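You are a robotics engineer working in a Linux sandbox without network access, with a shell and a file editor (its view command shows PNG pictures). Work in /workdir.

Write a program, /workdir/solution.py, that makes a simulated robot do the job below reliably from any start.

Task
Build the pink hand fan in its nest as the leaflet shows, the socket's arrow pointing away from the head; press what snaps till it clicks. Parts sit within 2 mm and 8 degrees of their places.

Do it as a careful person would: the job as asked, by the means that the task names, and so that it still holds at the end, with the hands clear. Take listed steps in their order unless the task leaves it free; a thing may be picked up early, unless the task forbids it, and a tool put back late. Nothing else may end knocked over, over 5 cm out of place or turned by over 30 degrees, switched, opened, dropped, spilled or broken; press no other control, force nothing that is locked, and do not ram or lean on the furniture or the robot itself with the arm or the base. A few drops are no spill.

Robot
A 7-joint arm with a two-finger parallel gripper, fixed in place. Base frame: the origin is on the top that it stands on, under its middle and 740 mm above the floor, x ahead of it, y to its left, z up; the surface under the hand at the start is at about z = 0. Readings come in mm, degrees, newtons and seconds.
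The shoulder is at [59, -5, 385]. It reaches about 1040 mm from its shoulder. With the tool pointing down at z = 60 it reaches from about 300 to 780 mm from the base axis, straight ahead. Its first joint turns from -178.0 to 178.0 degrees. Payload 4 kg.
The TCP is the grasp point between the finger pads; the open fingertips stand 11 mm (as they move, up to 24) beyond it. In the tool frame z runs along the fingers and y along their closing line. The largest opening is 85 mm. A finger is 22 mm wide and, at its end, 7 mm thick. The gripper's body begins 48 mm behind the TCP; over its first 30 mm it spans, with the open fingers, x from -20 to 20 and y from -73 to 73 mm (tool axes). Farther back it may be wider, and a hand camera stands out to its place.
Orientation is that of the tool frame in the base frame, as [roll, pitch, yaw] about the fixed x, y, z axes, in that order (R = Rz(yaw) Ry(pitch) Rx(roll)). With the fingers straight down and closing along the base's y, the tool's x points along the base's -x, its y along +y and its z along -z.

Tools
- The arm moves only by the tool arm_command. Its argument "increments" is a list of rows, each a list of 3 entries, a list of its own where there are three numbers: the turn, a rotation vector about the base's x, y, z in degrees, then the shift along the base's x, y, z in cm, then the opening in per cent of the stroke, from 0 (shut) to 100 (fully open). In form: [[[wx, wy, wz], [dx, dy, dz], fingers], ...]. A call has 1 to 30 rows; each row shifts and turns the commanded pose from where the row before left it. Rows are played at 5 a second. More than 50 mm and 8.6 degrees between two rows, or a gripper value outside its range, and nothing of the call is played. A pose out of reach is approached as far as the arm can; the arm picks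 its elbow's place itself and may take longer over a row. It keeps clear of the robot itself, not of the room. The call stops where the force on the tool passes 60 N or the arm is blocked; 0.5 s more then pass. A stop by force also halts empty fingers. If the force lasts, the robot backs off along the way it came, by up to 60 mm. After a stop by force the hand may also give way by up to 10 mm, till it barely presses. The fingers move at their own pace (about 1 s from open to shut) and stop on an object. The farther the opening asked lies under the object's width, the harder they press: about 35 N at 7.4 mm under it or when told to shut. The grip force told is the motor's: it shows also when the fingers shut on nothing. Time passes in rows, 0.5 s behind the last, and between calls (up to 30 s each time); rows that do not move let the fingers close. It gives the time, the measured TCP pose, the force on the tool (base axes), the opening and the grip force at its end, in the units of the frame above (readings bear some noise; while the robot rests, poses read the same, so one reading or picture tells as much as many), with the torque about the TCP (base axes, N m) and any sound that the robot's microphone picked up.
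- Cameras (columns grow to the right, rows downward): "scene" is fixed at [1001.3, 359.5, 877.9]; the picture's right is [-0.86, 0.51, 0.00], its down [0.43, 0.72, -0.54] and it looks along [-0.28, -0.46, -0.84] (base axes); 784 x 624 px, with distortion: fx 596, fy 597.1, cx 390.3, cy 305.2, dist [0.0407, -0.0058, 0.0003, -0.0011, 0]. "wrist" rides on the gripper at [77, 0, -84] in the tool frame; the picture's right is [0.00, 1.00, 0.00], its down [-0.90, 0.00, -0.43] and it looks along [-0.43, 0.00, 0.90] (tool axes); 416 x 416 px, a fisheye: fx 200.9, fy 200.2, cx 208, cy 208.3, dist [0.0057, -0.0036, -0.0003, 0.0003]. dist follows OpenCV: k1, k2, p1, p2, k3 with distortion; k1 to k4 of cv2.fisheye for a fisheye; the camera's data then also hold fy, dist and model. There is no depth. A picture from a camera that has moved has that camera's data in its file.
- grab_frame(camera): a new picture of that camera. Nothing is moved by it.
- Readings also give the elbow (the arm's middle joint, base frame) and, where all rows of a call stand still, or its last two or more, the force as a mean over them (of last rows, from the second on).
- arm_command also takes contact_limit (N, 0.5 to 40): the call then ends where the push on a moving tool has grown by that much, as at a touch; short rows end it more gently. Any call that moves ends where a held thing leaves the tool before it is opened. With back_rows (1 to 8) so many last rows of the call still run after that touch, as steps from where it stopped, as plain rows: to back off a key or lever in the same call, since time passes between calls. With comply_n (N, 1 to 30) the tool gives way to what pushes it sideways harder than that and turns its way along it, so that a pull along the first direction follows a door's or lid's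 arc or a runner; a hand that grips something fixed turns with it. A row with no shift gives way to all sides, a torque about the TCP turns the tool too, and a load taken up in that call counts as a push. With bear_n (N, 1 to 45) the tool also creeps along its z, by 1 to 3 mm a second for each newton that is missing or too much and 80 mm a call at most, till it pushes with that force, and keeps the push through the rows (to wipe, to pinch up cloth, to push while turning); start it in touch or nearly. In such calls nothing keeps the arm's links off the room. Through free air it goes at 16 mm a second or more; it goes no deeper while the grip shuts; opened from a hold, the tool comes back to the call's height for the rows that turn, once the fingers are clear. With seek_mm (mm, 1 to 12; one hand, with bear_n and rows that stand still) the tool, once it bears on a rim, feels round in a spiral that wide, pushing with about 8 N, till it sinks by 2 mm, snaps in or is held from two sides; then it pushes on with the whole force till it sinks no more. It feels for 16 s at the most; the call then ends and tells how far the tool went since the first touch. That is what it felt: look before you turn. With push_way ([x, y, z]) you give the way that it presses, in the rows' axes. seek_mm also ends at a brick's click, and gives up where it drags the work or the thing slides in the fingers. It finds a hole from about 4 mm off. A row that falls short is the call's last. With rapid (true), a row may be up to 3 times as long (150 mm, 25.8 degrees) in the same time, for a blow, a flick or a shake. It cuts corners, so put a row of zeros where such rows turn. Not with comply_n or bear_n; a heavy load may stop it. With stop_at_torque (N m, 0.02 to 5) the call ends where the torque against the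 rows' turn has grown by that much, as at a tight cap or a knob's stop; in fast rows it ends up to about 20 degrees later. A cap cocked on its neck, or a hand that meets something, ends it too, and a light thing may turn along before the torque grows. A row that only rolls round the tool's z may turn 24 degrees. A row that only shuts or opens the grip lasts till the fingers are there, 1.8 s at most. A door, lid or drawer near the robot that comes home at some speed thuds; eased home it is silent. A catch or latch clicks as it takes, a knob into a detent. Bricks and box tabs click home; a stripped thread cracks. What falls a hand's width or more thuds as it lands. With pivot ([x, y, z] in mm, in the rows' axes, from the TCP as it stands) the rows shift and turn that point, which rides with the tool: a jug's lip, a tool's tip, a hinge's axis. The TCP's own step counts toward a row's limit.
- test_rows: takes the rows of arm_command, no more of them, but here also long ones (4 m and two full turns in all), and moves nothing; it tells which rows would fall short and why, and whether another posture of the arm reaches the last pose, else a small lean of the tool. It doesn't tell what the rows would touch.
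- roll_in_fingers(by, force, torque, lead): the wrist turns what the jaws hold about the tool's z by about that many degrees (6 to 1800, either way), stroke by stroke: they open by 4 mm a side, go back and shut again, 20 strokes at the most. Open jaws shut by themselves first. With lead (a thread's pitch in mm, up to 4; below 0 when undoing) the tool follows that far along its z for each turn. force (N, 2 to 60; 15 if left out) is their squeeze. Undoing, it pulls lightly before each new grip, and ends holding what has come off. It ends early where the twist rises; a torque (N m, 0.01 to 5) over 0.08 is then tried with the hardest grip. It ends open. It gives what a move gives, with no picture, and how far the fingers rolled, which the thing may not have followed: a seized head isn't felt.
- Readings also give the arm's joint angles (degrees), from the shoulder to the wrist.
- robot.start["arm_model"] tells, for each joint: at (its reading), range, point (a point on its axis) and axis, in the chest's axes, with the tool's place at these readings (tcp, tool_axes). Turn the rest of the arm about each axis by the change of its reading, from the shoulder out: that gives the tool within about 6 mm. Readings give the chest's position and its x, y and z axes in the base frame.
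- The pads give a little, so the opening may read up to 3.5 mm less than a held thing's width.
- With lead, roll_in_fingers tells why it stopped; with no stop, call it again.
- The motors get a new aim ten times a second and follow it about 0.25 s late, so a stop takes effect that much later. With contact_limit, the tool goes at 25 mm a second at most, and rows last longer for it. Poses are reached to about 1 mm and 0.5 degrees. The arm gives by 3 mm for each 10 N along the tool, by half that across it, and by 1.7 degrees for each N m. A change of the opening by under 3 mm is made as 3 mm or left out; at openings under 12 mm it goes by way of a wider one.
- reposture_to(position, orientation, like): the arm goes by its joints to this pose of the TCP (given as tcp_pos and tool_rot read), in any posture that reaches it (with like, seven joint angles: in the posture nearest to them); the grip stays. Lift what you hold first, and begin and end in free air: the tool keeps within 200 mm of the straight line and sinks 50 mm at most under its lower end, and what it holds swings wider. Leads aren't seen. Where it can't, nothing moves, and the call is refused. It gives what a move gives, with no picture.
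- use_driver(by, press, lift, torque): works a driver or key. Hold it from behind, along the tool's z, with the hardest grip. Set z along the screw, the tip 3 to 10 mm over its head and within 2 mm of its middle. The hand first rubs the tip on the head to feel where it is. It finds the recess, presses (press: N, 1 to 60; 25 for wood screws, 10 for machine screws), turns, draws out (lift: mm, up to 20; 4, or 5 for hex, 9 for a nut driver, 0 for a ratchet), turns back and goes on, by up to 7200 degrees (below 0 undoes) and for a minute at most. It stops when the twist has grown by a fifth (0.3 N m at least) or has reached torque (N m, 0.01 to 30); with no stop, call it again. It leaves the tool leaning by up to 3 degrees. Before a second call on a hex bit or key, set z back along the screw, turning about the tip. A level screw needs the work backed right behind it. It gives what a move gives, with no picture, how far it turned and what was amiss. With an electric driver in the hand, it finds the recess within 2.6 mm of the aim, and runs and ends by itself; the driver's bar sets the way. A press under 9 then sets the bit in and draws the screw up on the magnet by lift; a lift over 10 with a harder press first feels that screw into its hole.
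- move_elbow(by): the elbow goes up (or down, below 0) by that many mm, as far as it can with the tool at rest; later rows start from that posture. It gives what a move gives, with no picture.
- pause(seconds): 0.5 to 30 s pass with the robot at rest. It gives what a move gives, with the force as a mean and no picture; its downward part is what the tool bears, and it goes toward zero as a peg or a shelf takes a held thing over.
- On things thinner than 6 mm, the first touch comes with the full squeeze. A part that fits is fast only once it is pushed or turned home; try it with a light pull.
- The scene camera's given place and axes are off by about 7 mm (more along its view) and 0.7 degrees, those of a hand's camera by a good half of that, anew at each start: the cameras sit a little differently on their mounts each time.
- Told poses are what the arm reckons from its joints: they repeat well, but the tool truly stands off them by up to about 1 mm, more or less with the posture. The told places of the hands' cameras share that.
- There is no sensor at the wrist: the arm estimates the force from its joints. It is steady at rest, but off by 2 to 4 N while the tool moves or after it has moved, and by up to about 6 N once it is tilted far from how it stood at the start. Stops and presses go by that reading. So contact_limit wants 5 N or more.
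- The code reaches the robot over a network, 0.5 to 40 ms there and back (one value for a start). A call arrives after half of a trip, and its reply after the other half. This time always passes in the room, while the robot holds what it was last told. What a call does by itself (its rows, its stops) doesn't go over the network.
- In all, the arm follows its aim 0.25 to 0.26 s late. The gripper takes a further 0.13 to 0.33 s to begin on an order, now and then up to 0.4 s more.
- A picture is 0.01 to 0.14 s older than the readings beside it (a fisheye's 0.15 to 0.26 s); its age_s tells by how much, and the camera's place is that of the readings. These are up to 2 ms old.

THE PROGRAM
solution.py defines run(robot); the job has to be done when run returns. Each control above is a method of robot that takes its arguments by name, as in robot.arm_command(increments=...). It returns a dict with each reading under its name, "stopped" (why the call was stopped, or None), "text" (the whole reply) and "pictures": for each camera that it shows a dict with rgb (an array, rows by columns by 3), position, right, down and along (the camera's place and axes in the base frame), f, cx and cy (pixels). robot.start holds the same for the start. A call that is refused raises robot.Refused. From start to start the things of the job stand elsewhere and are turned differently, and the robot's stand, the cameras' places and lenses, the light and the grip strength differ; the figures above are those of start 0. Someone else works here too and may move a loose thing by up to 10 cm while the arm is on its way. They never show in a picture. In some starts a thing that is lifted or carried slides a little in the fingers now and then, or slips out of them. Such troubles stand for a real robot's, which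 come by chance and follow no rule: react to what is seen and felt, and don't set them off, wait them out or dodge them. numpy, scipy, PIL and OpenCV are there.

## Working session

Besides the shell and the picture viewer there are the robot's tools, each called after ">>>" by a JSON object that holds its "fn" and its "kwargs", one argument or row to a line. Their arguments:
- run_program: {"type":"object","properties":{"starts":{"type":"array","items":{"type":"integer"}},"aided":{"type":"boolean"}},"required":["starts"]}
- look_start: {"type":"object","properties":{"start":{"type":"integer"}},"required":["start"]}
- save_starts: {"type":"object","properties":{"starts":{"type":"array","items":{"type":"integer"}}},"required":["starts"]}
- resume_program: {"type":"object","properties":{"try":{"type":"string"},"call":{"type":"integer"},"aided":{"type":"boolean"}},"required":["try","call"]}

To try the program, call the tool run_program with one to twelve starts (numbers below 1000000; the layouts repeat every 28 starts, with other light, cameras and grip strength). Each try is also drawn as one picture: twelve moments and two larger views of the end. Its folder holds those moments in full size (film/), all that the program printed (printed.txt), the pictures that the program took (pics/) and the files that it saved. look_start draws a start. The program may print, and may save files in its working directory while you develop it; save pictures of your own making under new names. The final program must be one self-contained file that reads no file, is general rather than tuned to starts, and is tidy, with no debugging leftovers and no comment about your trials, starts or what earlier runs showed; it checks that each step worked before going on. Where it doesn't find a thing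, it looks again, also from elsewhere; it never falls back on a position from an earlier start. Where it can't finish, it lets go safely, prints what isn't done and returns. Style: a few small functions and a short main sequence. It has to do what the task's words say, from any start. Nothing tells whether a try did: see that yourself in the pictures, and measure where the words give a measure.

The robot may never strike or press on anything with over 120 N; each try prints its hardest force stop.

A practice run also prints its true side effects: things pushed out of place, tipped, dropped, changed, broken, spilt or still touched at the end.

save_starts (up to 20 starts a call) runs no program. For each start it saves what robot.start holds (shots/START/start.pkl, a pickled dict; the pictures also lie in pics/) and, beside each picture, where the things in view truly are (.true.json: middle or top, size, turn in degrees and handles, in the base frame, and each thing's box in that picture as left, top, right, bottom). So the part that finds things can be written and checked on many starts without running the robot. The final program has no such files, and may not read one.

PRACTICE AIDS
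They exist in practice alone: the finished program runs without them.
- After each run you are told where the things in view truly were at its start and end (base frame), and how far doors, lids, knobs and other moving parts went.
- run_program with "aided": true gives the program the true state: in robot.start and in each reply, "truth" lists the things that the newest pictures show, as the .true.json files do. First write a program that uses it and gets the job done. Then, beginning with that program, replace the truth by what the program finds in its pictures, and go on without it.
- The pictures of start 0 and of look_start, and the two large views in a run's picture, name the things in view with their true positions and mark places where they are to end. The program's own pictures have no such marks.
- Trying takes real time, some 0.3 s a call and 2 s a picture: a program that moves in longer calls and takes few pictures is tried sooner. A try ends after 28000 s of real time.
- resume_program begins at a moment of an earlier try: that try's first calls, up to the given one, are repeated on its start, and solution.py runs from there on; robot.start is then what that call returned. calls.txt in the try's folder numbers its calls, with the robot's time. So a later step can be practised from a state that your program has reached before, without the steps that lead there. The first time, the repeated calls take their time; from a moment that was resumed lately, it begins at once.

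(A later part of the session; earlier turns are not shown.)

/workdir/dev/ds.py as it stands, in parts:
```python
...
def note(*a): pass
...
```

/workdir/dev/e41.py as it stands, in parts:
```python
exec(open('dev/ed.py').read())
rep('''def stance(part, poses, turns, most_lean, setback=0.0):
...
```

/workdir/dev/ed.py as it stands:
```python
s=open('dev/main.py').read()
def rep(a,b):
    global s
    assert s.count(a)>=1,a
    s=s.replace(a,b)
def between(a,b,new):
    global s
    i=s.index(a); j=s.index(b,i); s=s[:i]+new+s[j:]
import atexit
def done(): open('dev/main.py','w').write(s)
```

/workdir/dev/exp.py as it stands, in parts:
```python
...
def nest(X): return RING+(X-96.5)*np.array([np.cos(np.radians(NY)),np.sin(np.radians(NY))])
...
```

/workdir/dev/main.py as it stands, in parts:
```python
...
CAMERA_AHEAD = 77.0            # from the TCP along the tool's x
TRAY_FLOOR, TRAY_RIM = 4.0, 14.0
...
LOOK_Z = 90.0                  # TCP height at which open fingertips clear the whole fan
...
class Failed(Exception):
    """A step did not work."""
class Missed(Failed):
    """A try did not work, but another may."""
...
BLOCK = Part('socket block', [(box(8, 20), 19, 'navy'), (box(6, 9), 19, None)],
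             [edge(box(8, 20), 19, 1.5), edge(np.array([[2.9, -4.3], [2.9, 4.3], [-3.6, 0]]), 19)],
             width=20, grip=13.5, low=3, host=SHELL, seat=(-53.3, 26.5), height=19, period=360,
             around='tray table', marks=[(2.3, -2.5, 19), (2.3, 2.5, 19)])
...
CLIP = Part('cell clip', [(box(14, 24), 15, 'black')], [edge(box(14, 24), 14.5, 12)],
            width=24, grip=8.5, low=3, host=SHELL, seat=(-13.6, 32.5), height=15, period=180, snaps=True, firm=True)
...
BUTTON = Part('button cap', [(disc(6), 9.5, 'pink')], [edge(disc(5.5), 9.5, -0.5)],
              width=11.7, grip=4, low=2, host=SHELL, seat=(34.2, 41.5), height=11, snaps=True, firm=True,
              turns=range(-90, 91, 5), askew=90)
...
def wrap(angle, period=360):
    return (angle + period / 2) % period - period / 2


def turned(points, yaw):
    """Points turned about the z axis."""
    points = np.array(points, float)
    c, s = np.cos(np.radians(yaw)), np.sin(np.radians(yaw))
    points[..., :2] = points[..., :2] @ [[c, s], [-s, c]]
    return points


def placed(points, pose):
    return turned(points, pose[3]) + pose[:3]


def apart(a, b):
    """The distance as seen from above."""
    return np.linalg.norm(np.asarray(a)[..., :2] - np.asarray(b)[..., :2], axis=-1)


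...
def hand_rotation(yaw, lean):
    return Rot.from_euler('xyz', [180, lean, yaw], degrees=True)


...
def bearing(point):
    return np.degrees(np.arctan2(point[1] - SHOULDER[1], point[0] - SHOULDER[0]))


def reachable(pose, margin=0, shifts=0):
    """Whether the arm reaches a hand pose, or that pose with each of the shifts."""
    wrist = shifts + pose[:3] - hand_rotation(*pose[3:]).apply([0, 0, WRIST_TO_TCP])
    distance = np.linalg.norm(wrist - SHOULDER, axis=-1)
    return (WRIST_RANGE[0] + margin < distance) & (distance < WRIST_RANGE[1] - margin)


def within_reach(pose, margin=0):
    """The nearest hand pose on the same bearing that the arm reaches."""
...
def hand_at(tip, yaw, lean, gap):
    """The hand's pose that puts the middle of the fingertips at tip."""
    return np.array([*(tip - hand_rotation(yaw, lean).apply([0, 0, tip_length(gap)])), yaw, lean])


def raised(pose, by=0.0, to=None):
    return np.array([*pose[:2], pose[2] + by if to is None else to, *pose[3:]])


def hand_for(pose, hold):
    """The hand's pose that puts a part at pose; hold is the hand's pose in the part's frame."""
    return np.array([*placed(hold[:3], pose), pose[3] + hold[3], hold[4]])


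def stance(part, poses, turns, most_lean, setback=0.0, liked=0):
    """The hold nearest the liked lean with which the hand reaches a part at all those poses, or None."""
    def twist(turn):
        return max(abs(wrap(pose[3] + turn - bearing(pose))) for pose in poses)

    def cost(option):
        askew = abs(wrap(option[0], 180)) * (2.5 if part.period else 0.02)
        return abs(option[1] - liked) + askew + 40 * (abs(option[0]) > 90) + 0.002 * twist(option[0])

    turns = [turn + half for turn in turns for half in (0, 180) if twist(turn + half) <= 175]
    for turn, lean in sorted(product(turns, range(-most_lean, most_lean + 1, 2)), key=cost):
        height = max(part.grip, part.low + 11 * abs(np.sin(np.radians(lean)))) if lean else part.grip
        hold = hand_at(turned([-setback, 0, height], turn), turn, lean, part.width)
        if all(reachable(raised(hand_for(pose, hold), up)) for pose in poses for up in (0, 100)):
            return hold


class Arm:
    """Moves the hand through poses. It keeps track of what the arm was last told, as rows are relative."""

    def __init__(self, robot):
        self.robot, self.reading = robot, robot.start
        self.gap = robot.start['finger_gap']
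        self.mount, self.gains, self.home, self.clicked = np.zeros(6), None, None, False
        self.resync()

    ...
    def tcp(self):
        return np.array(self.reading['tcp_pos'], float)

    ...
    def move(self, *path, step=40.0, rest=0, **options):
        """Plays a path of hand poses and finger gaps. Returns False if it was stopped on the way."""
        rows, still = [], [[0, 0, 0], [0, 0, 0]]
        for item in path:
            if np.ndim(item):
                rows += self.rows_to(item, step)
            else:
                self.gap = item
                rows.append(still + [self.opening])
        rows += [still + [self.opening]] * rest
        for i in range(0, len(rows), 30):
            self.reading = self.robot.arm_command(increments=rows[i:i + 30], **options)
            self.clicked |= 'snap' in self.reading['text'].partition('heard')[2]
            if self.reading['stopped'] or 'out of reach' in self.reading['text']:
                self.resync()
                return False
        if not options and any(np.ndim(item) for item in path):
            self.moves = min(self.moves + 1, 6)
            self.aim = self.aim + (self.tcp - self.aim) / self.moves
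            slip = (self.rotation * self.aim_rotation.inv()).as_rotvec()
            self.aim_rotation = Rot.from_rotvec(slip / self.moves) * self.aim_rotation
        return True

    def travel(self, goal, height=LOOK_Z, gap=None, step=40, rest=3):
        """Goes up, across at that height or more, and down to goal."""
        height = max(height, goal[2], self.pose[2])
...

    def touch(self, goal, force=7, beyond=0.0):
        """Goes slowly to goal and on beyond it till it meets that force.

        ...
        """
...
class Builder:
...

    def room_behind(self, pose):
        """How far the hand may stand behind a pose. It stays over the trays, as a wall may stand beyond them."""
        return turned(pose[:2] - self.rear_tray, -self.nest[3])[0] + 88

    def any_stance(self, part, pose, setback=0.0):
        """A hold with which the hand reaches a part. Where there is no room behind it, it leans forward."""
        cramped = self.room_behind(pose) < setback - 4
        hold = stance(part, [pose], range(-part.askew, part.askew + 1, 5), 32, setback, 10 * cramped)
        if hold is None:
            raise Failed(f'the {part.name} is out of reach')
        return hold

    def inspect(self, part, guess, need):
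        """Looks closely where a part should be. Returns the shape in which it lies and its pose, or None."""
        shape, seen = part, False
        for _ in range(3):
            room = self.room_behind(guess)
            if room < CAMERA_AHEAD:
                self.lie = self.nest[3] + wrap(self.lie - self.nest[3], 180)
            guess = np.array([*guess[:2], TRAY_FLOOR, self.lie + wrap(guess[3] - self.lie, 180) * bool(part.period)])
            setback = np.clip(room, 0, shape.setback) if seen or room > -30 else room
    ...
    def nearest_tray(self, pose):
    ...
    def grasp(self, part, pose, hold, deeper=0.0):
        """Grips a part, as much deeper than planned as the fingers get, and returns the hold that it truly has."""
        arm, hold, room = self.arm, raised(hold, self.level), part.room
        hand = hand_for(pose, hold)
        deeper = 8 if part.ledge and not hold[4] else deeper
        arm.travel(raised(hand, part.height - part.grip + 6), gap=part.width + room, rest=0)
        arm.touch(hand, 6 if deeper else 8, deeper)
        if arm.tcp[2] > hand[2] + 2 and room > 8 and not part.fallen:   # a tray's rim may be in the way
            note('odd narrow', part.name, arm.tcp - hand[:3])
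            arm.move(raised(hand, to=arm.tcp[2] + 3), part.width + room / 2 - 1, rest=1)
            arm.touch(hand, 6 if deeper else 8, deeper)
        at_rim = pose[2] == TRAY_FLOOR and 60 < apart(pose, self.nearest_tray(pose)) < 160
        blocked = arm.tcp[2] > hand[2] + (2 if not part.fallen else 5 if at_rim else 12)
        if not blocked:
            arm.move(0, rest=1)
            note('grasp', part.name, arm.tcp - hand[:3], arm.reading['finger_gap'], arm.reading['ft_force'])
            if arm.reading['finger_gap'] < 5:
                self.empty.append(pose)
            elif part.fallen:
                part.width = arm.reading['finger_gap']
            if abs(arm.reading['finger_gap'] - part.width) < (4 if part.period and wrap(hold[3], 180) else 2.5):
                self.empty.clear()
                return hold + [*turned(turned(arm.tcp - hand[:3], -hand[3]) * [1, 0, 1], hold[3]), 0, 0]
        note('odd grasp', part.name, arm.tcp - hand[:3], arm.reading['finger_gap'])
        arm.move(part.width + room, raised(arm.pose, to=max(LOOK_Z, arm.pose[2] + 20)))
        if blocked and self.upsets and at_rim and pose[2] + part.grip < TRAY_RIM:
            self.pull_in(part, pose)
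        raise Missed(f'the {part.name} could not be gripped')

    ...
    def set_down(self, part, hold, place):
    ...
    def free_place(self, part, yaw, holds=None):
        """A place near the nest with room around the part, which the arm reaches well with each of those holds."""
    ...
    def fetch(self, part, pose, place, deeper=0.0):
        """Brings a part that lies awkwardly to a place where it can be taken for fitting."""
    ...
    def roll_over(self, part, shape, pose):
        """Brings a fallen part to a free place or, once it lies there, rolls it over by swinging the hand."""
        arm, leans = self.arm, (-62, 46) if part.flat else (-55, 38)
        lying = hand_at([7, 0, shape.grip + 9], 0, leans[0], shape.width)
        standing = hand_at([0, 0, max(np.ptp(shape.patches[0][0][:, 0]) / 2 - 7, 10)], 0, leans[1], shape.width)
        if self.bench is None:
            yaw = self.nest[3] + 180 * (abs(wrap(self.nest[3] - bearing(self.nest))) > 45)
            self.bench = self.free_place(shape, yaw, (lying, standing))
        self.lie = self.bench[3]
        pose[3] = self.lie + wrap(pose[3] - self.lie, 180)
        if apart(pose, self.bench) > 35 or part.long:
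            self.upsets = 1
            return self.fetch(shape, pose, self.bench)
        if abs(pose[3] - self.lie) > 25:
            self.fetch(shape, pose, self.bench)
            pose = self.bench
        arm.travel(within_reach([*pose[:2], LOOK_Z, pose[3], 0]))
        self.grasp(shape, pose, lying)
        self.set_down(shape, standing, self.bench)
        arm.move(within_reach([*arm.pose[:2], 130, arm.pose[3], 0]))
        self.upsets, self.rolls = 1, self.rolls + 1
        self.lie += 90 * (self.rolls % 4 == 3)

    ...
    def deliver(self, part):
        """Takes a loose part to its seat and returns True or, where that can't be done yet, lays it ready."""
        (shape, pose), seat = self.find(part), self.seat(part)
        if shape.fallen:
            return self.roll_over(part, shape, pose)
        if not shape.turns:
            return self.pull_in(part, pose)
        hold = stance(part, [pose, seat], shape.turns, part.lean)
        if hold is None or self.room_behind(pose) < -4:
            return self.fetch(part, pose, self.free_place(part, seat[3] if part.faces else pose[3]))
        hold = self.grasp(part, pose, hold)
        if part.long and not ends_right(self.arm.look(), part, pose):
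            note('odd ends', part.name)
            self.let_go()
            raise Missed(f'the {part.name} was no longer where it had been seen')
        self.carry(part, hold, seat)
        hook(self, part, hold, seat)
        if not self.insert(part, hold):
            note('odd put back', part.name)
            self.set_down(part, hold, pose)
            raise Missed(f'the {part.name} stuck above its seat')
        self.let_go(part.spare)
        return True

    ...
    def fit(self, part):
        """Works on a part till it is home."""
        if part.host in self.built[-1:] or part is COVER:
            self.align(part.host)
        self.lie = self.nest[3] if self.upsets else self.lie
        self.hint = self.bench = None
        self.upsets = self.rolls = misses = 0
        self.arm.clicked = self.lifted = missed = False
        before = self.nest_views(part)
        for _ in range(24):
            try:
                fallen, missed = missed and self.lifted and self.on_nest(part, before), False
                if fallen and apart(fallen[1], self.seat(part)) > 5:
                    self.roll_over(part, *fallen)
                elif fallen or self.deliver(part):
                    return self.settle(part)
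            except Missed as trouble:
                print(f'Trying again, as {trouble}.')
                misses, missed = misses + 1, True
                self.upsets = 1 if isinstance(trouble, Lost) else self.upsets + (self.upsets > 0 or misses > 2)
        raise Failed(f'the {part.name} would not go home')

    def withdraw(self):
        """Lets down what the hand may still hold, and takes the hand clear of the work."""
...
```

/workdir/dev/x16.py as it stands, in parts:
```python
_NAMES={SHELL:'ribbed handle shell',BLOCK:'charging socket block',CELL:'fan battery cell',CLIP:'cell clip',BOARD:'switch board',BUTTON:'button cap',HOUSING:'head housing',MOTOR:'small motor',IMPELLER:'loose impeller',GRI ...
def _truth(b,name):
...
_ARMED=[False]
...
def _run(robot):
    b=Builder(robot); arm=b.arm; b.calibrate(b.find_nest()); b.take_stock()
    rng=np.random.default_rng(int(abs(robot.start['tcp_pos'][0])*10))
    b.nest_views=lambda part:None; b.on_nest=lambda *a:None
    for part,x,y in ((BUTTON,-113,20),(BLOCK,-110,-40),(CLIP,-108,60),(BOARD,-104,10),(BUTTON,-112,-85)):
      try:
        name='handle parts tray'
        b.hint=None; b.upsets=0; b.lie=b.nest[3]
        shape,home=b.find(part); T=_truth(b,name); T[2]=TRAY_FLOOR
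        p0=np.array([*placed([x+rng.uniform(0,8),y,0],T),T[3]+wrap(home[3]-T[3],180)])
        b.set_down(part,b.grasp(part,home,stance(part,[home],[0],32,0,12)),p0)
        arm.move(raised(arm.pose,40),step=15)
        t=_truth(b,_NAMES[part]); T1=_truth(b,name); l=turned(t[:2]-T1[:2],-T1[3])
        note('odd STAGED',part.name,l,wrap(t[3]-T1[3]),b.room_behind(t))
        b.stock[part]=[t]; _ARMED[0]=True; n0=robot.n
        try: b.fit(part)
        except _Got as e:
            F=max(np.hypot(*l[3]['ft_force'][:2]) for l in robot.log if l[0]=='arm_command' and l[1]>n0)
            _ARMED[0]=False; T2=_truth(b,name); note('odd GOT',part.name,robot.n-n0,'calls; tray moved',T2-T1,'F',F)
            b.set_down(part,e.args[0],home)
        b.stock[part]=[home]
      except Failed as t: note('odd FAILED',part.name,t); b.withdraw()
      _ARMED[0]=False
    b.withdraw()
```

```bash
cd /workdir && for d in runs/081*; do echo $d; grep -E " odd |STOP|free place" $d/log.txt | cut -c1-120; done
```

```text
runs/081_start0
  34 odd STAGED button cap [-107.1 20.63] -1.00 -17.74
  38 free place [29.83 82.06 0.00] 36.00 27.12
  51 odd GOT button cap 17 calls; tray moved [0.00 0.00 0.00 0.00] F 1.80
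  67 odd STAGED socket block [-104.3 -40.60] 0.00 -11.61
  71 free place [35.82 86.08 0.00] 39.97 30.65
  84 odd GOT socket block 17 calls; tray moved [0.00 0.00 0.00 0.00] F 1.97
 100 odd STAGED cell clip [-101.0 60.37] 1.00 -13.82
 104 free place [37.82 88.08 0.00] 42.00 32.41
 117 odd GOT cell clip 17 calls; tray moved [0.00 0.00 0.00 0.00] F 2.06
 133 odd STAGED switch board [-100.6 10.28] 0.00 -10.72
 137 free place [-144.1 35.70 4.00] 35.97 21.13
 150 odd GOT switch board 17 calls; tray moved [0.00 0.00 0.00 0.00] F 1.52
 166 odd STAGED button cap [-99.64 -66.88] -4.00 -5.56
 170 free place [29.83 82.06 0.00] 36.00 27.12
 183 odd GOT button cap 17 calls; tray moved [0.00 0.00 0.00 0.00] F 2.20
runs/081_start10
  34 odd STAGED button cap [-112.3 19.04] 1.00 -21.98
  38 free place [-0.11 -82.00 0.00] 35.97 27.65
  40 odd narrow button cap [0.18 0.46 3.66]
  42 odd grasp button cap [0.18 0.56 4.36] 16.80
  43 odd miss the button cap could not be gripped.
  47 free place [-0.11 -82.00 0.00] 36.00 27.65
  49 odd narrow button cap [0.52 0.45 4.06]
  51 odd grasp button cap [0.92 -0.45 4.46] 16.80
  52 odd miss the button cap could not be gripped.
  56 free place [-0.11 -82.00 0.00] 36.00 27.65
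  58 odd narrow button cap [0.33 -0.12 4.16]
  60 odd grasp button cap [0.83 0.08 4.36] 17.30
  61 odd miss the button cap could not be gripped.
  65 free place [-0.11 -82.00 0.00] 36.00 27.65
  67 odd narrow button cap [0.64 -0.11 3.96]
  69 odd grasp button cap [0.64 0.19 4.36] 16.80
  73 odd pulled button cap [5.31 31.82 1.68]
  74 odd miss the button cap could not be gripped.
  76 odd strays button cap [548.6 -353.3 4.00 90.08 16.01 12.01] [548.7 -355.9 4.00 90.08 12.00 12.00]
  78 odd strays button cap [548.6 -356.8 4.00 90.08 17.00 12.01] [549.2 -355.9 4.00 90.08 12.00 12.00]
  80 free place [54.14 103.9 0.00] 56.00 44.28
  81 STOP stopped in row 28: the arm was blocked (hand on something outside); the commanded pose is now the measured one
  82 odd grasp button cap [71.14 71.22 116.2] 24.00
  84 STOP stopped in row 6: the force on the tool passed its limit at 68 N (the readings are from after the stop); the c
  86 odd pulled button cap [58.48 88.93 111.4]
  87 odd miss the button cap could not be gripped.
  89 odd strays button cap [548.5 -350.1 4.00 90.08 16.01 11.02] [548.9 -356.8 4.00 90.08 12.00 12.00]
  91 odd strays button cap [548.6 -357.6 4.00 82.58 17.50 11.90] [548.5 -356.0 4.00 90.08 12.00 12.00]
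  92 STOP stopped in row 27: the force on the tool passed its limit at 67 N (the readings are from after the stop); the 
  93 odd grasp button cap [63.16 65.76 57.75] 24.00
  95 STOP stopped in row 6: the force on the tool passed its limit at 67 N (the readings are from after the stop); the c
  97 odd pulled button cap [41.60 78.46 54.06]
  98 odd miss the button cap could not be gripped.
 100 odd strays button cap [548.5 -357.4 4.00 90.08 17.01 11.02] [548.7 -355.9 4.00 90.08 12.00 12.00]
 102 odd strays button cap [548.5 -357.4 4.00 90.08 16.01 12.01] [548.7 -355.9 4.00 90.08 12.00 12.00]
 103 STOP stopped in row 22: the force on the tool passed its limit at 60 N (the readings are from after the stop); the 
 104 odd grasp button cap [33.70 42.42 58.95] 24.50
 106 STOP stopped in row 6: the force on the tool passed its limit at 60 N (the readings are from after the stop); the c
 108 odd pulled button cap [30.29 53.11 46.65]
 109 odd miss the button cap could not be gripped.
 111 odd strays button cap [548.4 -350.2 4.00 90.08 17.00 11.02] [548.7 -356.6 4.00 90.08 12.00 12.00]
 113 odd strays button cap [548.5 -357.6 4.00 82.58 17.37 11.90] [548.7 -356.1 4.00 90.08 12.00 12.00]
 114 STOP stopped in row 27: the force on the tool passed its limit at 67 N (the readings are from after the stop); the 
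 115 odd grasp button cap [59.92 66.00 59.35] 23.50
 117 STOP stopped in row 6: the force on the tool passed its limit at 64 N (the readings are from after the stop); the c
 119 odd pulled button cap [43.93 84.34 66.76]
 120 odd miss the button cap could not be gripped.
 122 odd strays button cap [548.4 -353.4 4.00 90.08 17.01 11.02] [548.7 -355.9 4.00 90.08 12.00 12.00]
 124 odd strays button cap [548.4 -356.9 4.00 90.08 17.01 12.01] [548.7 -355.8 4.00 90.08 12.00 12.00]
 125 STOP stopped in row 22: the force on the tool passed its limit at 60 N (the readings are from after the stop); the 
 126 odd grasp button cap [29.85 39.77 58.85] 24.50
 128 STOP stopped in row 5: the force on the tool passed its limit at 60 N (the readings are from after the stop); the c
 130 odd pulled button cap [33.25 55.19 49.43]
 131 odd miss the button cap could not be gripped.
 133 odd strays button cap [548.9 -353.3 4.00 90.08 16.01 12.01] [548.9 -356.1 4.00 90.08 12.00 12.00]
 135 odd strays button cap [548.4 -353.3 4.00 90.08 18.00 11.02] [548.7 -356.1 4.00 90.08 12.00 12.00]
 136 STOP stopped in row 21: the force on the tool passed its limit at 60 N (the readings are from after the stop); the 
 137 odd grasp button cap [32.68 43.00 60.35] 23.30
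 139 STOP stopped in row 6: the force on the tool passed its limit at 60 N (the readings are from after the stop); the c
 141 odd pulled button cap [30.45 56.69 48.86]
 142 odd miss the button cap could not be gripped.
 144 odd strays button cap [548.1 -354.1 4.00 90.08 17.01 12.01] [548.4 -356.2 4.00 90.08 12.00 12.00]
 146 odd strays button cap [548.7 -357.2 4.00 82.58 16.64 12.07] [548.8 -355.9 4.00 90.08 12.00 12.00]
 147 STOP stopped in row 27: the force on the tool passed its limit at 66 N (the readings are from after the stop); the 
 148 odd grasp button cap [58.49 62.62 55.65] 24.50
 150 STOP stopped in row 6: the force on the tool passed its limit at 68 N (the readings are from after the stop); the c
 152 odd pulled button cap [39.86 71.94 48.82]
 153 odd miss the button cap could not be gripped.
 155 odd strays button cap [548.6 -350.0 4.00 90.08 17.00 11.02] [548.9 -356.2 4.00 90.08 12.00 12.00]
 157 odd strays button cap [548.1 -361.5 4.00 90.08 17.01 11.02] [548.5 -356.1 4.00 90.08 12.00 12.00]
 158 STOP stopped in row 22: the force on the tool passed its limit at 62 N (the readings are from after the stop); the 
 159 odd grasp button cap [33.87 48.78 59.05] 23.30
 161 STOP stopped in row 6: the force on the tool passed its limit at 60 N (the readings are from after the stop); the c
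 163 odd pulled button cap [34.23 58.26 52.86]
 164 odd miss the button cap could not be gripped.
 166 odd strays button cap [548.7 -357.5 4.00 82.58 17.50 12.16] [548.8 -356.1 4.00 90.08 12.00 12.00]
 168 odd strays button cap [548.7 -357.0 4.00 90.08 17.01 12.01] [548.7 -356.0 4.00 90.08 12.00 12.00]
 169 STOP stopped in row 22: the force on the tool passed its limit at 60 N (the readings are from after the stop); the 
 170 odd grasp button cap [30.90 42.49 59.85] 24.00
 172 STOP stopped in row 6: the force on the tool passed its limit at 60 N (the readings are from after the stop); the c
 174 odd pulled button cap [33.78 55.98 50.47]
 175 odd miss the button cap could not be gripped.
 177 odd strays button cap [548.5 -357.8 4.00 82.58 17.37 12.03] [548.6 -356.2 4.00 90.08 12.00 12.00]
 179 odd strays button cap [548.4 -357.3 4.00 82.58 17.37 11.90] [548.6 -355.9 4.00 90.08 12.00 12.00]
 180 STOP stopped in row 22: the force on the tool passed its limit at 60 N (the readings are from after the stop); the 
 181 odd grasp button cap [33.61 43.92 60.05] 24.00
 183 STOP stopped in row 6: the force on the tool passed its limit at 60 N (the readings are from after the stop); the c
 185 odd pulled button cap [33.61 58.24 49.55]
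 186 odd miss the button cap could not be gripped.
 188 odd strays button cap [548.4 -358.2 4.00 90.08 17.00 11.02] [548.8 -356.1 4.00 90.08 12.00 12.00]
 190 odd strays button cap [548.9 -357.2 4.00 90.08 16.01 11.02] [549.0 -356.0 4.00 90.08 12.00 12.00]
 191 STOP stopped in row 23: the force on the tool passed its limit at 60 N (the readings are from after the stop); the 
 192 odd grasp button cap [32.80 44.40 59.85] 22.80
 194 STOP stopped in row 6: the force on the tool passed its limit at 60 N (the readings are from after the stop); the c
 196 odd pulled button cap [22.89 52.34 44.06]
 197 odd miss the button cap could not be gripped.
 199 odd strays button cap [548.7 -356.1 4.00 90.08 12.00 12.00]
 201 odd strays button cap [548.2 -361.6 4.00 90.08 17.01 11.01] [548.4 -356.2 4.00 90.08 12.00 12.00]
 202 STOP stopped in row 22: the force on the tool passed its limit at 60 N (the readings are from after the stop); the 
 203 odd grasp button cap [30.63 42.66 58.25] 23.30
 205 STOP stopped in row 6: the force on the tool passed its limit at 60 N (the readings are from after the stop); the c
 207 odd pulled button cap [26.89 51.67 51.66]
 208 odd miss the button cap could not be gripped.
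 210 odd strays button cap [548.5 -353.4 4.00 90.08 17.00 12.01] [548.6 -356.5 4.00 90.08 12.00 12.00]
 212 odd strays button cap [548.5 -357.9 4.00 90.08 17.00 12.01] [548.7 -356.3 4.00 90.08 12.00 12.00]
 213 STOP stopped in row 22: the force on the tool passed its limit at 60 N (the readings are from after the stop); the 
 214 odd grasp button cap [30.17 40.98 58.85] 24.00
 216 STOP stopped in row 6: the force on the tool passed its limit at 60 N (the readings are from after the stop); the c
 218 odd pulled button cap [31.33 51.26 54.17]
 219 odd miss the button cap could not be gripped.
 221 odd strays button cap [548.7 -357.2 4.00 90.08 12.00 12.00]
 223 odd strays button cap [548.6 -356.8 4.00 82.58 17.37 12.03] [548.8 -355.8 4.00 90.08 12.00 12.00]
 224 STOP stopped in row 22: the force on the tool passed its limit at 60 N (the readings are from after the stop); the 
 225 odd grasp button cap [33.99 44.69 59.05] 23.50
 227 STOP stopped in row 6: the force on the tool passed its limit at 60 N (the readings are from after the stop); the c
 229 odd pulled button cap [29.46 52.65 49.63]
 230 odd miss the button cap could not be gripped.
 232 odd strays button cap [549.1 -361.6 4.00 90.08 17.01 12.01] [548.7 -356.4 4.00 90.08 12.00 12.00]
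 234 odd strays button cap [548.6 -357.1 4.00 90.08 17.00 11.01] [548.7 -356.1 4.00 90.08 12.00 12.00]
 235 STOP stopped in row 21: the force on the tool passed its limit at 60 N (the readings are from after the stop); the 
 236 odd grasp button cap [28.62 38.06 59.25] 23.30
 238 STOP stopped in row 5: the force on the tool passed its limit at 60 N (the readings are from after the stop); the c
 240 odd pulled button cap [31.38 53.97 56.40]
 241 odd miss the button cap could not be gripped.
 243 odd strays button cap [548.5 -358.0 4.00 90.08 17.01 11.02] [548.7 -356.2 4.00 90.08 12.00 12.00]
 245 odd strays button cap [548.5 -357.4 4.00 82.58 17.37 11.90] [548.7 -356.1 4.00 90.08 12.00 12.00]
 246 STOP stopped in row 27: the force on the tool passed its limit at 60 N (the readings are from after the stop); the 
 247 odd grasp button cap [47.78 66.84 60.75] 24.00
 249 STOP stopped in row 5: the force on the tool passed its limit at 67 N (the readings are from after the stop); the c
 251 odd pulled button cap [34.07 82.26 66.57]
 252 odd miss the button cap could not be gripped.
 254 odd strays button cap [548.4 -357.3 4.00 90.08 17.01 11.02] [548.5 -356.1 4.00 90.08 12.00 12.00]
 256 odd strays button cap [548.4 -361.3 4.00 90.08 16.01 12.01] [548.7 -356.0 4.00 90.08 12.00 12.00]
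 257 STOP stopped in row 22: the force on the tool passed its limit at 60 N (the readings are from after the stop); the 
 258 odd grasp button cap [30.88 43.61 58.55] 24.00
 260 STOP stopped in row 6: the force on the tool passed its limit at 60 N (the readings are from after the stop); the c
 262 odd pulled button cap [30.54 58.34 57.96]
 263 odd miss the button cap could not be gripped.
 265 odd strays button cap [548.2 -358.1 4.00 90.08 17.01 11.02] [548.8 -356.3 4.00 90.08 12.00 12.00]
 267 odd strays button cap [548.2 -357.6 4.00 90.08 17.01 12.01] [548.6 -356.2 4.00 90.08 12.00 12.00]
 268 STOP stopped in row 22: the force on the tool passed its limit at 60 N (the readings are from after the stop); the 
 269 odd grasp button cap [30.16 41.63 60.05] 24.50
 271 STOP stopped in row 6: the force on the tool passed its limit at 60 N (the readings are from after the stop); the c
 273 odd pulled button cap [32.25 56.19 52.23]
 274 odd miss the button cap could not be gripped.
 276 odd strays button cap [548.7 -357.4 4.00 82.58 17.37 12.03] [548.8 -356.1 4.00 90.08 12.00 12.00]
 278 odd strays button cap [548.2 -357.4 4.00 90.08 16.01 11.02] [548.7 -356.2 4.00 90.08 12.00 12.00]
 279 STOP stopped in row 26: the force on the tool passed its limit at 67 N (the readings are from after the stop); the 
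 280 odd grasp button cap [53.05 62.07 53.65] 23.30
 282 STOP stopped in row 6: the force on the tool passed its limit at 71 N (the readings are from after the stop); the c
 284 odd pulled button cap [40.55 63.89 48.81]
 285 odd miss the button cap could not be gripped.
 287 odd strays button cap [548.8 -349.8 4.00 90.08 18.00 12.01] [548.8 -356.2 4.00 90.08 12.00 12.00]
 289 odd strays button cap [548.3 -357.8 4.00 90.08 18.00 11.02] [548.6 -356.2 4.00 90.08 12.00 12.00]
 290 STOP stopped in row 22: the force on the tool passed its limit at 60 N (the readings are from after the stop); the 
 291 odd grasp button cap [28.84 43.31 59.25] 23.30
 293 STOP stopped in row 6: the force on the tool passed its limit at 60 N (the readings are from after the stop); the c
 295 odd pulled button cap [34.46 59.13 51.18]
 296 odd miss the button cap could not be gripped.
 296 odd FAILED button cap the button cap would not go home
 308 odd STAGED socket block [-102.3 -39.79] 0.00 -13.06
 326 free place [-0.12 -86.00 0.00] 40.00 31.40
 328 odd narrow socket block [0.78 -0.26 2.07]
 330 odd grasp socket block [1.08 -0.06 2.57] 25.70
 331 odd miss the socket block could not be gripped.
 351 free place [-0.12 -86.00 0.00] 40.00 31.40
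 364 odd GOT socket block 56 calls; tray moved [1.00 0.00 0.00 0.00] F 2.61
 381 odd narrow cell clip [1.56 -0.15 3.69]
 390 odd STAGED cell clip [-104.1 60.19] 14.00 -12.92
 394 free place [-0.12 -88.00 0.00] 42.00 33.20
 407 odd GOT cell clip 17 calls; tray moved [0.00 0.00 0.00 0.00] F 2.04
 423 odd STAGED switch board [-102.1 4.22] -4.00 -12.00
 447 odd strays switch board [563.7 -344.2 4.00 43.80 23.34 15.01]
 449 free place [58.15 105.9 0.00] 57.59 45.42
 451 STOP stopped in row 5: the force on the tool passed its limit at 60 N (the readings are from after the stop); the c
 452 odd grasp switch board [15.92 18.70 97.04] 27.10
 454 STOP stopped in row 5: the force on the tool passed its limit at 60 N (the readings are from after the stop); the c
 456 odd pulled switch board [5.87 42.39 71.33]
 457 odd miss the switch board could not be gripped.
 459 odd strays switch board
 467 odd strays switch board [561.7 -348.2 4.00 45.08 25.46 17.67]
 468 STOP stopped in row 30: the force on the tool passed its limit at 61 N (the readings are from after the stop); the 
 469 odd grasp switch board [42.78 56.56 61.63] 29.50
 471 STOP stopped in row 6: the force on the tool passed its limit at 71 N (the readings are from after the stop); the c
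 473 odd pulled switch board [31.55 65.78 54.98]
 474 odd miss the switch board could not be gripped.
 476 odd strays switch board
 484 odd strays switch board [563.8 -343.9 4.00 45.08 24.04 14.84]
 487 odd grasp switch board [11.75 13.87 33.93] 27.10
 491 odd pulled switch board [4.58 38.97 25.86]
 492 odd miss the switch board could not be gripped.
 494 odd strays switch board
 502 odd strays switch board [557.9 -350.0 4.00 45.08 23.34 14.84]
 503 STOP stopped in row 23: the force on the tool passed its limit at 60 N (the readings are from after the stop); the 
 504 odd grasp switch board [31.46 40.62 60.09] 26.40
 506 STOP stopped in row 6: the force on the tool passed its limit at 60 N (the readings are from after the stop); the c
 508 odd pulled switch board [25.99 56.06 59.23]
 509 odd miss the switch board could not be gripped.
 511 odd strays switch board
 525 odd strays switch board [559.0 -348.8 4.00 45.08 26.16 15.58]
 526 STOP stopped in row 23: the force on the tool passed its limit at 60 N (the readings are from after the stop); the 
 527 odd grasp switch board [36.49 48.16 60.40] 27.60
 529 STOP stopped in row 8: the force on the tool passed its limit at 60 N (the readings are from after the stop); the c
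 531 odd pulled switch board [21.92 58.84 43.07]
 532 odd miss the switch board could not be gripped.
 534 odd strays switch board
 542 odd strays switch board
 550 odd strays switch board [556.7 -351.6 4.00 52.58 25.79 15.89]
 551 STOP stopped in row 22: the force on the tool passed its limit at 60 N (the readings are from after the stop); the 
 552 odd grasp switch board [25.83 35.57 58.60] 27.60
 554 STOP stopped in row 5: the force on the tool passed its limit at 60 N (the readings are from after the stop); the c
 556 odd pulled switch board [27.36 54.53 52.34]
 557 odd miss the switch board could not be gripped.
 559 odd strays switch board
 567 odd strays switch board [562.4 -347.9 4.00 45.08 28.99 17.67]
 568 STOP stopped in row 29: the force on the tool passed its limit at 60 N (the readings are from after the stop); the 
 569 odd grasp switch board [39.79 56.87 58.93] 30.00
 571 STOP stopped in row 7: the force on the tool passed its limit at 66 N (the readings are from after the stop); the c
 573 odd pulled switch board [26.93 65.27 50.18]
 574 odd miss the switch board could not be gripped.
 576 odd strays switch board
 590 odd strays switch board [561.9 -347.8 4.00 45.08 28.29 17.67]
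 591 STOP stopped in row 23: the force on the tool passed its limit at 60 N (the readings are from after the stop); the 
 592 odd grasp switch board [27.24 35.86 58.53] 29.50
 594 STOP stopped in row 6: the force on the tool passed its limit at 60 N (the readings are from after the stop); the c
 596 odd pulled switch board [20.42 56.12 44.67]
 597 odd miss the switch board could not be gripped.
 599 odd strays switch board
 613 odd strays switch board [559.1 -347.9 4.00 52.58 27.19 17.10]
 614 STOP stopped in row 30: the force on the tool passed its limit at 62 N (the readings are from after the stop); the 
 615 odd grasp switch board [38.07 51.00 61.72] 29.30
 617 STOP stopped in row 7: the force on the tool passed its limit at 64 N (the readings are from after the stop); the c
 619 odd pulled switch board [26.50 56.72 50.03]
 620 odd miss the switch board could not be gripped.
 622 odd strays switch board
 636 odd strays switch board [561.2 -351.1 4.00 22.58 25.08 16.15]
 637 STOP stopped in row 22: the force on the tool passed its limit at 60 N (the readings are from after the stop); the 
 638 odd grasp switch board [27.35 41.25 59.30] 28.30
 640 STOP stopped in row 6: the force on the tool passed its limit at 60 N (the readings are from after the stop); the c
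 642 odd pulled switch board [24.64 56.44 56.80]
 643 odd miss the switch board could not be gripped.
 645 odd strays switch board [560.0 -356.6 4.00 93.03 23.00 31.00]
 647 odd strays switch board [561.0 -350.8 4.00 22.58 25.08 15.23]
 648 STOP stopped in row 28: the force on the tool passed its limit at 60 N (the readings are from after the stop); the 
 649 odd grasp switch board [38.91 58.11 57.89] 27.60
 651 STOP stopped in row 7: the force on the tool passed its limit at 68 N (the readings are from after the stop); the c
 653 odd pulled switch board [28.80 65.81 48.87]
 654 odd miss the switch board could not be gripped.
 656 odd strays switch board
 664 odd strays switch board [560.1 -347.4 4.00 52.58 29.20 17.24]
 665 STOP stopped in row 21: the force on the tool passed its limit at 60 N (the readings are from after the stop); the 
 666 odd grasp switch board [22.42 32.83 59.02] 29.30
 668 STOP stopped in row 5: the force on the tool passed its limit at 60 N (the readings are from after the stop); the c
 670 odd pulled switch board [22.51 54.62 57.78]
 671 odd miss the switch board could not be gripped.
 673 odd strays switch board
 687 odd strays switch board [558.7 -348.8 4.00 45.08 25.46 15.55]
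 688 STOP stopped in row 23: the force on the tool passed its limit at 60 N (the readings are from after the stop); the 
 689 odd grasp switch board [25.47 35.58 58.10] 27.60
 691 STOP stopped in row 6: the force on the tool passed its limit at 60 N (the readings are from after the stop); the c
 693 odd pulled switch board [25.67 50.47 54.69]
 694 odd miss the switch board could not be gripped.
 696 odd strays switch board
 704 odd strays switch board [558.7 -348.5 4.00 60.08 25.68 17.20]
 705 STOP stopped in row 29: the force on the tool passed its limit at 60 N (the readings are from after the stop); the 
 706 odd grasp switch board [35.80 56.90 58.32] 29.30
 708 STOP stopped in row 8: the arm was blocked (hand on something outside); the commanded pose is now the measured one
 710 odd pulled switch board [27.44 63.03 48.46]
 711 odd miss the switch board could not be gripped.
 713 odd strays switch board
 727 odd strays switch board [560.1 -356.0 4.00 97.58 20.09 22.14]
 728 STOP stopped in row 23: the force on the tool passed its limit at 60 N (the readings are from after the stop); the 
 729 odd grasp switch board [26.26 40.94 57.79] 34.10
 731 STOP stopped in row 6: the force on the tool passed its limit at 60 N (the readings are from after the stop); the c
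 733 odd pulled switch board [29.40 62.99 51.47]
 734 odd miss the switch board could not be gripped.
 736 odd strays switch board [561.8 -347.4 4.00 45.08 23.34 11.33]
 738 odd strays switch board [559.5 -351.2 4.00 172.6 30.18 13.88]
 740 odd grasp switch board [11.47 16.24 39.27] 25.70
 744 odd pulled switch board [6.30 40.74 33.27]
 745 odd miss the switch board could not be gripped.
 747 odd strays switch board
 762 odd strays switch board [560.2 -347.8 4.00 52.58 28.41 17.24]
 763 STOP stopped in row 30: the force on the tool passed its limit at 61 N (the readings are from after the stop); the 
 764 odd grasp switch board [35.48 53.54 56.92] 29.30
 766 STOP stopped in row 8: the arm was blocked (hand on something outside); the commanded pose is now the measured one
 768 odd pulled switch board [26.11 61.69 45.84]
 769 odd miss the switch board could not be gripped.
 771 odd strays switch board
 785 odd strays switch board [560.2 -346.7 4.00 52.58 25.42 16.44]
 786 STOP stopped in row 29: the force on the tool passed its limit at 60 N (the readings are from after the stop); the 
 787 odd grasp switch board [35.75 55.26 56.71] 28.80
 789 STOP stopped in row 7: the force on the tool passed its limit at 63 N (the readings are from after the stop); the c
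 791 odd pulled switch board [25.00 62.34 50.47]
 792 odd miss the switch board could not be gripped.
 794 odd strays switch board
 808 odd strays switch board [559.3 -347.8 4.00 52.58 25.00 15.89]
 809 STOP stopped in row 29: the force on the tool passed its limit at 60 N (the readings are from after the stop); the 
 810 odd grasp switch board [35.94 54.44 57.80] 28.30
 813 STOP stopped in row 1: the force on the tool passed its limit at 70 N (the readings are from after the stop); the c
 814 odd pulled switch board [21.54 61.54 44.44]
 815 odd miss the switch board could not be gripped.
 817 odd strays switch board [560.3 -352.2 0.00 7.58 20.81 12.89]
 819 odd strays switch board [558.6 -356.2 4.00 90.12 23.00 31.00]
 822 odd pulled switch board [5.18 41.34 14.16]
 824 STOP stopped in row 16: the arm was blocked (upper arm on something outside); the commanded pose is now the measure
 824 odd unwind False
 829 odd strays switch board
 843 odd strays switch board [559.7 -347.4 4.00 52.62 27.80 16.49]
 844 STOP stopped in row 30: the force on the tool passed its limit at 62 N (the readings are from after the stop); the 
 845 odd grasp switch board [41.83 52.26 60.11] 28.30
 847 STOP stopped in row 6: the force on the tool passed its limit at 70 N (the readings are from after the stop); the c
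 849 odd pulled switch board [31.29 60.58 56.23]
 850 odd miss the switch board could not be gripped.
 852 odd strays switch board
 860 odd strays switch board [561.9 -345.0 4.00 52.58 26.59 17.10]
 861 STOP stopped in row 30: the arm was blocked (hand on something outside); the commanded pose is now the measured one
 862 odd grasp switch board [25.34 29.05 58.27] 28.80
 864 STOP stopped in row 5: the force on the tool passed its limit at 60 N (the readings are from after the stop); the c
 866 odd pulled switch board [12.15 46.99 41.74]
 867 odd miss the switch board could not be gripped.
 869 odd strays switch board
 883 odd strays switch board [557.2 -351.2 4.00 52.58 25.79 16.50]
 884 STOP stopped in row 22: the force on the tool passed its limit at 60 N (the readings are from after the stop); the 
 885 odd grasp switch board [30.13 37.33 60.31] 28.10
 887 STOP stopped in row 5: the force on the tool passed its limit at 60 N (the readings are from after the stop); the c
 889 odd pulled switch board [27.10 52.46 60.28]
 890 odd miss the switch board could not be gripped.
 892 odd strays switch board [557.7 -349.4 4.00 37.58 23.41 11.34]
 894 odd strays switch board [559.2 -351.9 4.00 0.08 28.99 13.02] [560.1 -357.1 4.00 95.12 23.00 31.00]
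 895 STOP stopped in row 23: the force on the tool passed its limit at 62 N (the readings are from after the stop); the 
 896 odd grasp switch board [39.40 51.63 59.96] 24.70
 898 STOP stopped in row 7: the force on the tool passed its limit at 70 N (the readings are from after the stop); the c
 900 odd pulled switch board [32.45 63.55 56.73]
 901 odd miss the switch board could not be gripped.
 901 odd FAILED switch board the switch board would not go home
 931 odd strays button cap
 933 odd strays button cap
 935 odd strays button cap
 935 odd FAILED button cap the button cap was not found
runs/081_start4
  39 odd STAGED button cap [-103.6 17.76] -14.00 -13.23
  43 free place [-0.19 -82.00 0.00] 36.00 27.65
  56 odd GOT button cap 17 calls; tray moved [0.00 0.00 0.00 0.00] F 1.97
  72 odd STAGED socket block [-108.7 -40.05] 0.00 -11.36
  76 free place [-0.19 -86.00 0.00] 40.00 31.40
  89 odd GOT socket block 17 calls; tray moved [0.00 0.00 0.00 0.00] F 2.15
 105 odd STAGED cell clip [-79.75 56.14] 35.00 5.86
 127 free place [-0.20 -88.00 0.00] 42.00 33.20
 140 odd GOT cell clip 35 calls; tray moved [0.00 0.00 0.00 0.00] F 2.06
 145 odd unwind True
 159 odd STAGED switch board [-96.52 9.84] 0.00 -5.25
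 163 free place [-134.0 -21.70 4.00] 36.00 22.42
 176 odd GOT switch board 17 calls; tray moved [0.00 0.00 0.00 0.00] F 1.98
 187 odd narrow button cap [4.84 0.26 9.63]
 189 odd grasp button cap [0.64 -1.14 11.13] 16.90
 190 odd FAILED button cap the button cap could not be gripped
```

```bash
cd /workdir && cat > dev/e42.py <<'E'
exec(open('dev/ed.py').read())
between("def stance(","class Arm:","")
between("    def room_behind(","    def inspect(",'''    def room_behind(self, points):
        """How far the hand may stand behind points. It stays over the trays, as a wall may stand beyond them."""
        return turned(points[..., :2] - self.rear_tray, -self.nest[3])[..., 0] + 88

    def can_work(self, hand):
        """Whether the arm reaches a hand pose and can rise from it, with room for the camera and the wrist."""
        bulk = hand[:3] + hand_rotation(*hand[3:]).apply([[55, 0, -90], [0, 0, -200]])
        return reachable(hand) and reachable(raised(hand, 100)) and self.room_behind(bulk).min() > -4

    def stance(self, part, poses, turns, most_lean, setback=0.0):
        """The least leaning hold with which the hand can work on a part at all those poses, or None."""
        def twist(turn):
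            return max(abs(wrap(pose[3] + turn - bearing(pose))) for pose in poses)

        def cost(option):
            askew = abs(wrap(option[0], 180)) * (2.5 if part.period else 0.02)
            return abs(option[1]) + askew + 40 * (abs(option[0]) > 90) + 0.002 * twist(option[0])

        turns = [turn + half for turn in turns for half in (0, 180) if twist(turn + half) <= 175]
        for turn, lean in sorted(product(turns, range(-most_lean, most_lean + 1, 2)), key=cost):
            height = max(part.grip, part.low + 11 * abs(np.sin(np.radians(lean)))) if lean else part.grip
            hold = hand_at(turned([-setback, 0, height], turn), turn, lean, part.width)
            if all(self.can_work(hand_for(pose, hold)) for pose in poses):
                return hold

    def any_stance(self, part, pose, setback=0.0):
        hold = self.stance(part, [pose], range(-part.askew, part.askew + 1, 5), 32, setback)
        if hold is None:
            raise Failed(f'the {part.name} is out of reach')
        return hold

''')
rep("hold = stance(part, [pose, seat]","hold = self.stance(part, [pose, seat]")
rep("if hold is None or self.room_behind(pose) < -4:","if hold is None:")
between("        arm.travel(raised(hand, part.height - part.grip + 6)","        if not blocked:",'''        if not arm.travel(raised(hand, part.height - part.grip + 6), gap=part.width + room, rest=0):
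            raise Missed(f'the hand did not get to the {part.name}')
        arm.touch(hand, 6 if deeper else 8, deeper)
        inwards = self.nearest_tray(pose) - pose[:2]
        at_rim = pose[2] == TRAY_FLOOR and 60 < np.linalg.norm(inwards) < 160
        if arm.tcp[2] > hand[2] + 2 and (at_rim or room > 8 and not part.fallen):   # a rim may be in the way
            note('odd narrow', part.name, arm.tcp - hand[:3])
            aside = np.clip(turned(inwards, -hand[3])[0] / 15, -6, 6) * at_rim
            again = hand + turned([aside, 0, 0, 0, 0], hand[3])
            arm.move(raised(again, to=arm.tcp[2] + 3), part.width + 5 + 3 * part.fallen, rest=1)
            arm.touch(again, 6 if deeper else 8, deeper)
        blocked = arm.tcp[2] > hand[2] + (2 if not part.fallen else 5 if at_rim else 12)
''')
rep('''        self.lie = self.bench[3]
        pose[3] = self.lie + wrap(pose[3] - self.lie, 180)
        if apart(pose, self.bench) > 35 or part.long:
            self.upsets = 1
            return self.fetch(shape, pose, self.bench)
''','''        self.lie = self.bench[3]
        facing = self.nest[3] if self.room_behind(pose) < CAMERA_AHEAD else self.lie
        pose[3] = facing + wrap(pose[3] - facing, 180)
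        if apart(pose, self.bench) > 35 or part.long:
            self.upsets = 1
            return self.fetch(shape, pose, np.array([*self.bench[:3], facing]))
''')
rep('''        self.mount, self.gains, self.home, self.clicked = np.zeros(6), None, None, False
''','''        self.mount, self.gains, self.home = np.zeros(6), None, None
        self.clicked, self.knocks = False, 0
''')
rep('''            if self.reading['stopped'] or 'out of reach' in self.reading['text']:
''','''            if self.reading['stopped'] or 'out of reach' in self.reading['text']:
                self.knocks += any(why in str(self.reading['stopped']) for why in ('passed its limit', 'blocked'))
''')
rep('''        for _ in range(24):
            try:''','''        for _ in range(24):
            if self.arm.knocks > 2:
                raise Failed('the arm keeps meeting something')
            try:''')
done()
E
python3 dev/e42.py; grep -h STOP runs/0[5-7]*/log.txt | sed -E 's/^ *[0-9]+ STOP stopped in row [0-9]+: //; s/[0-9]+/N/g' | cut -c1-70 | sort | uniq -c | sort -rn; for d in runs/0[5-7]*; do n=$(grep -cE "passed its limit|blocked" $d/log.txt 2>/dev/null); [ "${n:-0}" -gt 0 ] && echo $d $n $(tail -1 $d/printed.txt | cut -c1-50); done
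```

```text
     98 it sank and bears again, or is held from two sides; the commanded pose
     33 the held thing left the tool; the commanded pose is now the measured o
      1 the force on the tool passed its limit at N N (the readings are from a
      1 the arm was blocked; the commanded pose is now the measured one
      1 the arm was blocked (hand on something outside); the commanded pose is
      1 the arm was blocked (forearm on something outside); the commanded pose
runs/059_start150 2 Not done, as the display cap was not found. Still
runs/072_start184 2 Not done, as the hand did not get to where it shou
```

```bash
cd /workdir && python3 - <<'E'
s=open('dev/x15.py').read()
i=s.index("    for part,x,y in")
s=s[:i]+'''    for part,x,y,lying in ((BUTTON,-114,20,0),(BLOCK,-112,-40,0),(BUTTON,-112,75,1),(BLOCK,-100,-60,1),(CLIP,-100,-20,1)):
      try:
        name='handle parts tray'
        b.hint=None; b.upsets=0; b.lie=b.nest[3]
        shape,home=b.find(part); T=_truth(b,name); T[2]=TRAY_FLOOR
        p0=np.array([*placed([x+rng.uniform(0,4),y,0],T),T[3]+wrap(home[3]-T[3],180)])
        if not lying:
            hold=hand_at([6,0,part.grip+1],0,10,part.width); b.set_down(part,b.grasp(part,home,hold),p0)
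        else:
            F=b.free_place(part,home[3]); F[:2]=placed([0,-100,0],b.nest)[:2]; b.fetch(part,home,F)
            arm.travel(within_reach([*F[:2],LOOK_Z,F[3],0]))
            b.grasp(part,F,hand_at([5,0,part.height/2+3],0,-50,part.width))
            b.set_down(replace(part,fallen=True),hand_at([0,0,14],0,38,part.width),p0)
            arm.move(within_reach([*arm.pose[:2]+turned([30,0],b.nest[3]),130,arm.pose[3],0]))
        arm.move(raised(arm.pose,40),step=15)
        t=_truth(b,_NAMES[part]); T1=_truth(b,name); l=turned(t[:2]-T1[:2],-T1[3])
        note('odd STAGED',part.name,l,t[2],wrap(t[3]-T1[3]),b.room_behind(t))
        b.stock[part]=[t]; _ARMED[0]=True; n0=robot.n
        _f=b.find
        def find(p,first=[True]):
            if first[0] and lying: b.upsets=1; b.hint=t
            first[0]=False; return _f(p)
        b.find=find
        try: b.fit(part)
        except _Got as e:
            F=max(np.hypot(*l[3]['ft_force'][:2]) for l in robot.log if l[0]=='arm_command' and l[1]>n0)
            _ARMED[0]=False; T2=_truth(b,name); note('odd GOT',part.name,robot.n-n0,'calls; tray moved',T2-T1,'F',F)
            b.set_down(part,e.args[0],home+[0,0,0,wrap(b.nest[3]-home[3]-e.args[0][3]+90,360)//180*180*(abs(e.args[0][3])>90)])
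        finally: b.find=_f
        b.stock[part]=[home]
      except Failed as t: note('odd FAILED',part.name,t); b.withdraw(); break
      _ARMED[0]=False
    b.withdraw()
'''
open('dev/x16.py','w').write(s)
E
cat dev/main.py dev/dbg.py dev/x16.py > solution.py && python3 -c "import solution"
```

```text
(no output)
```

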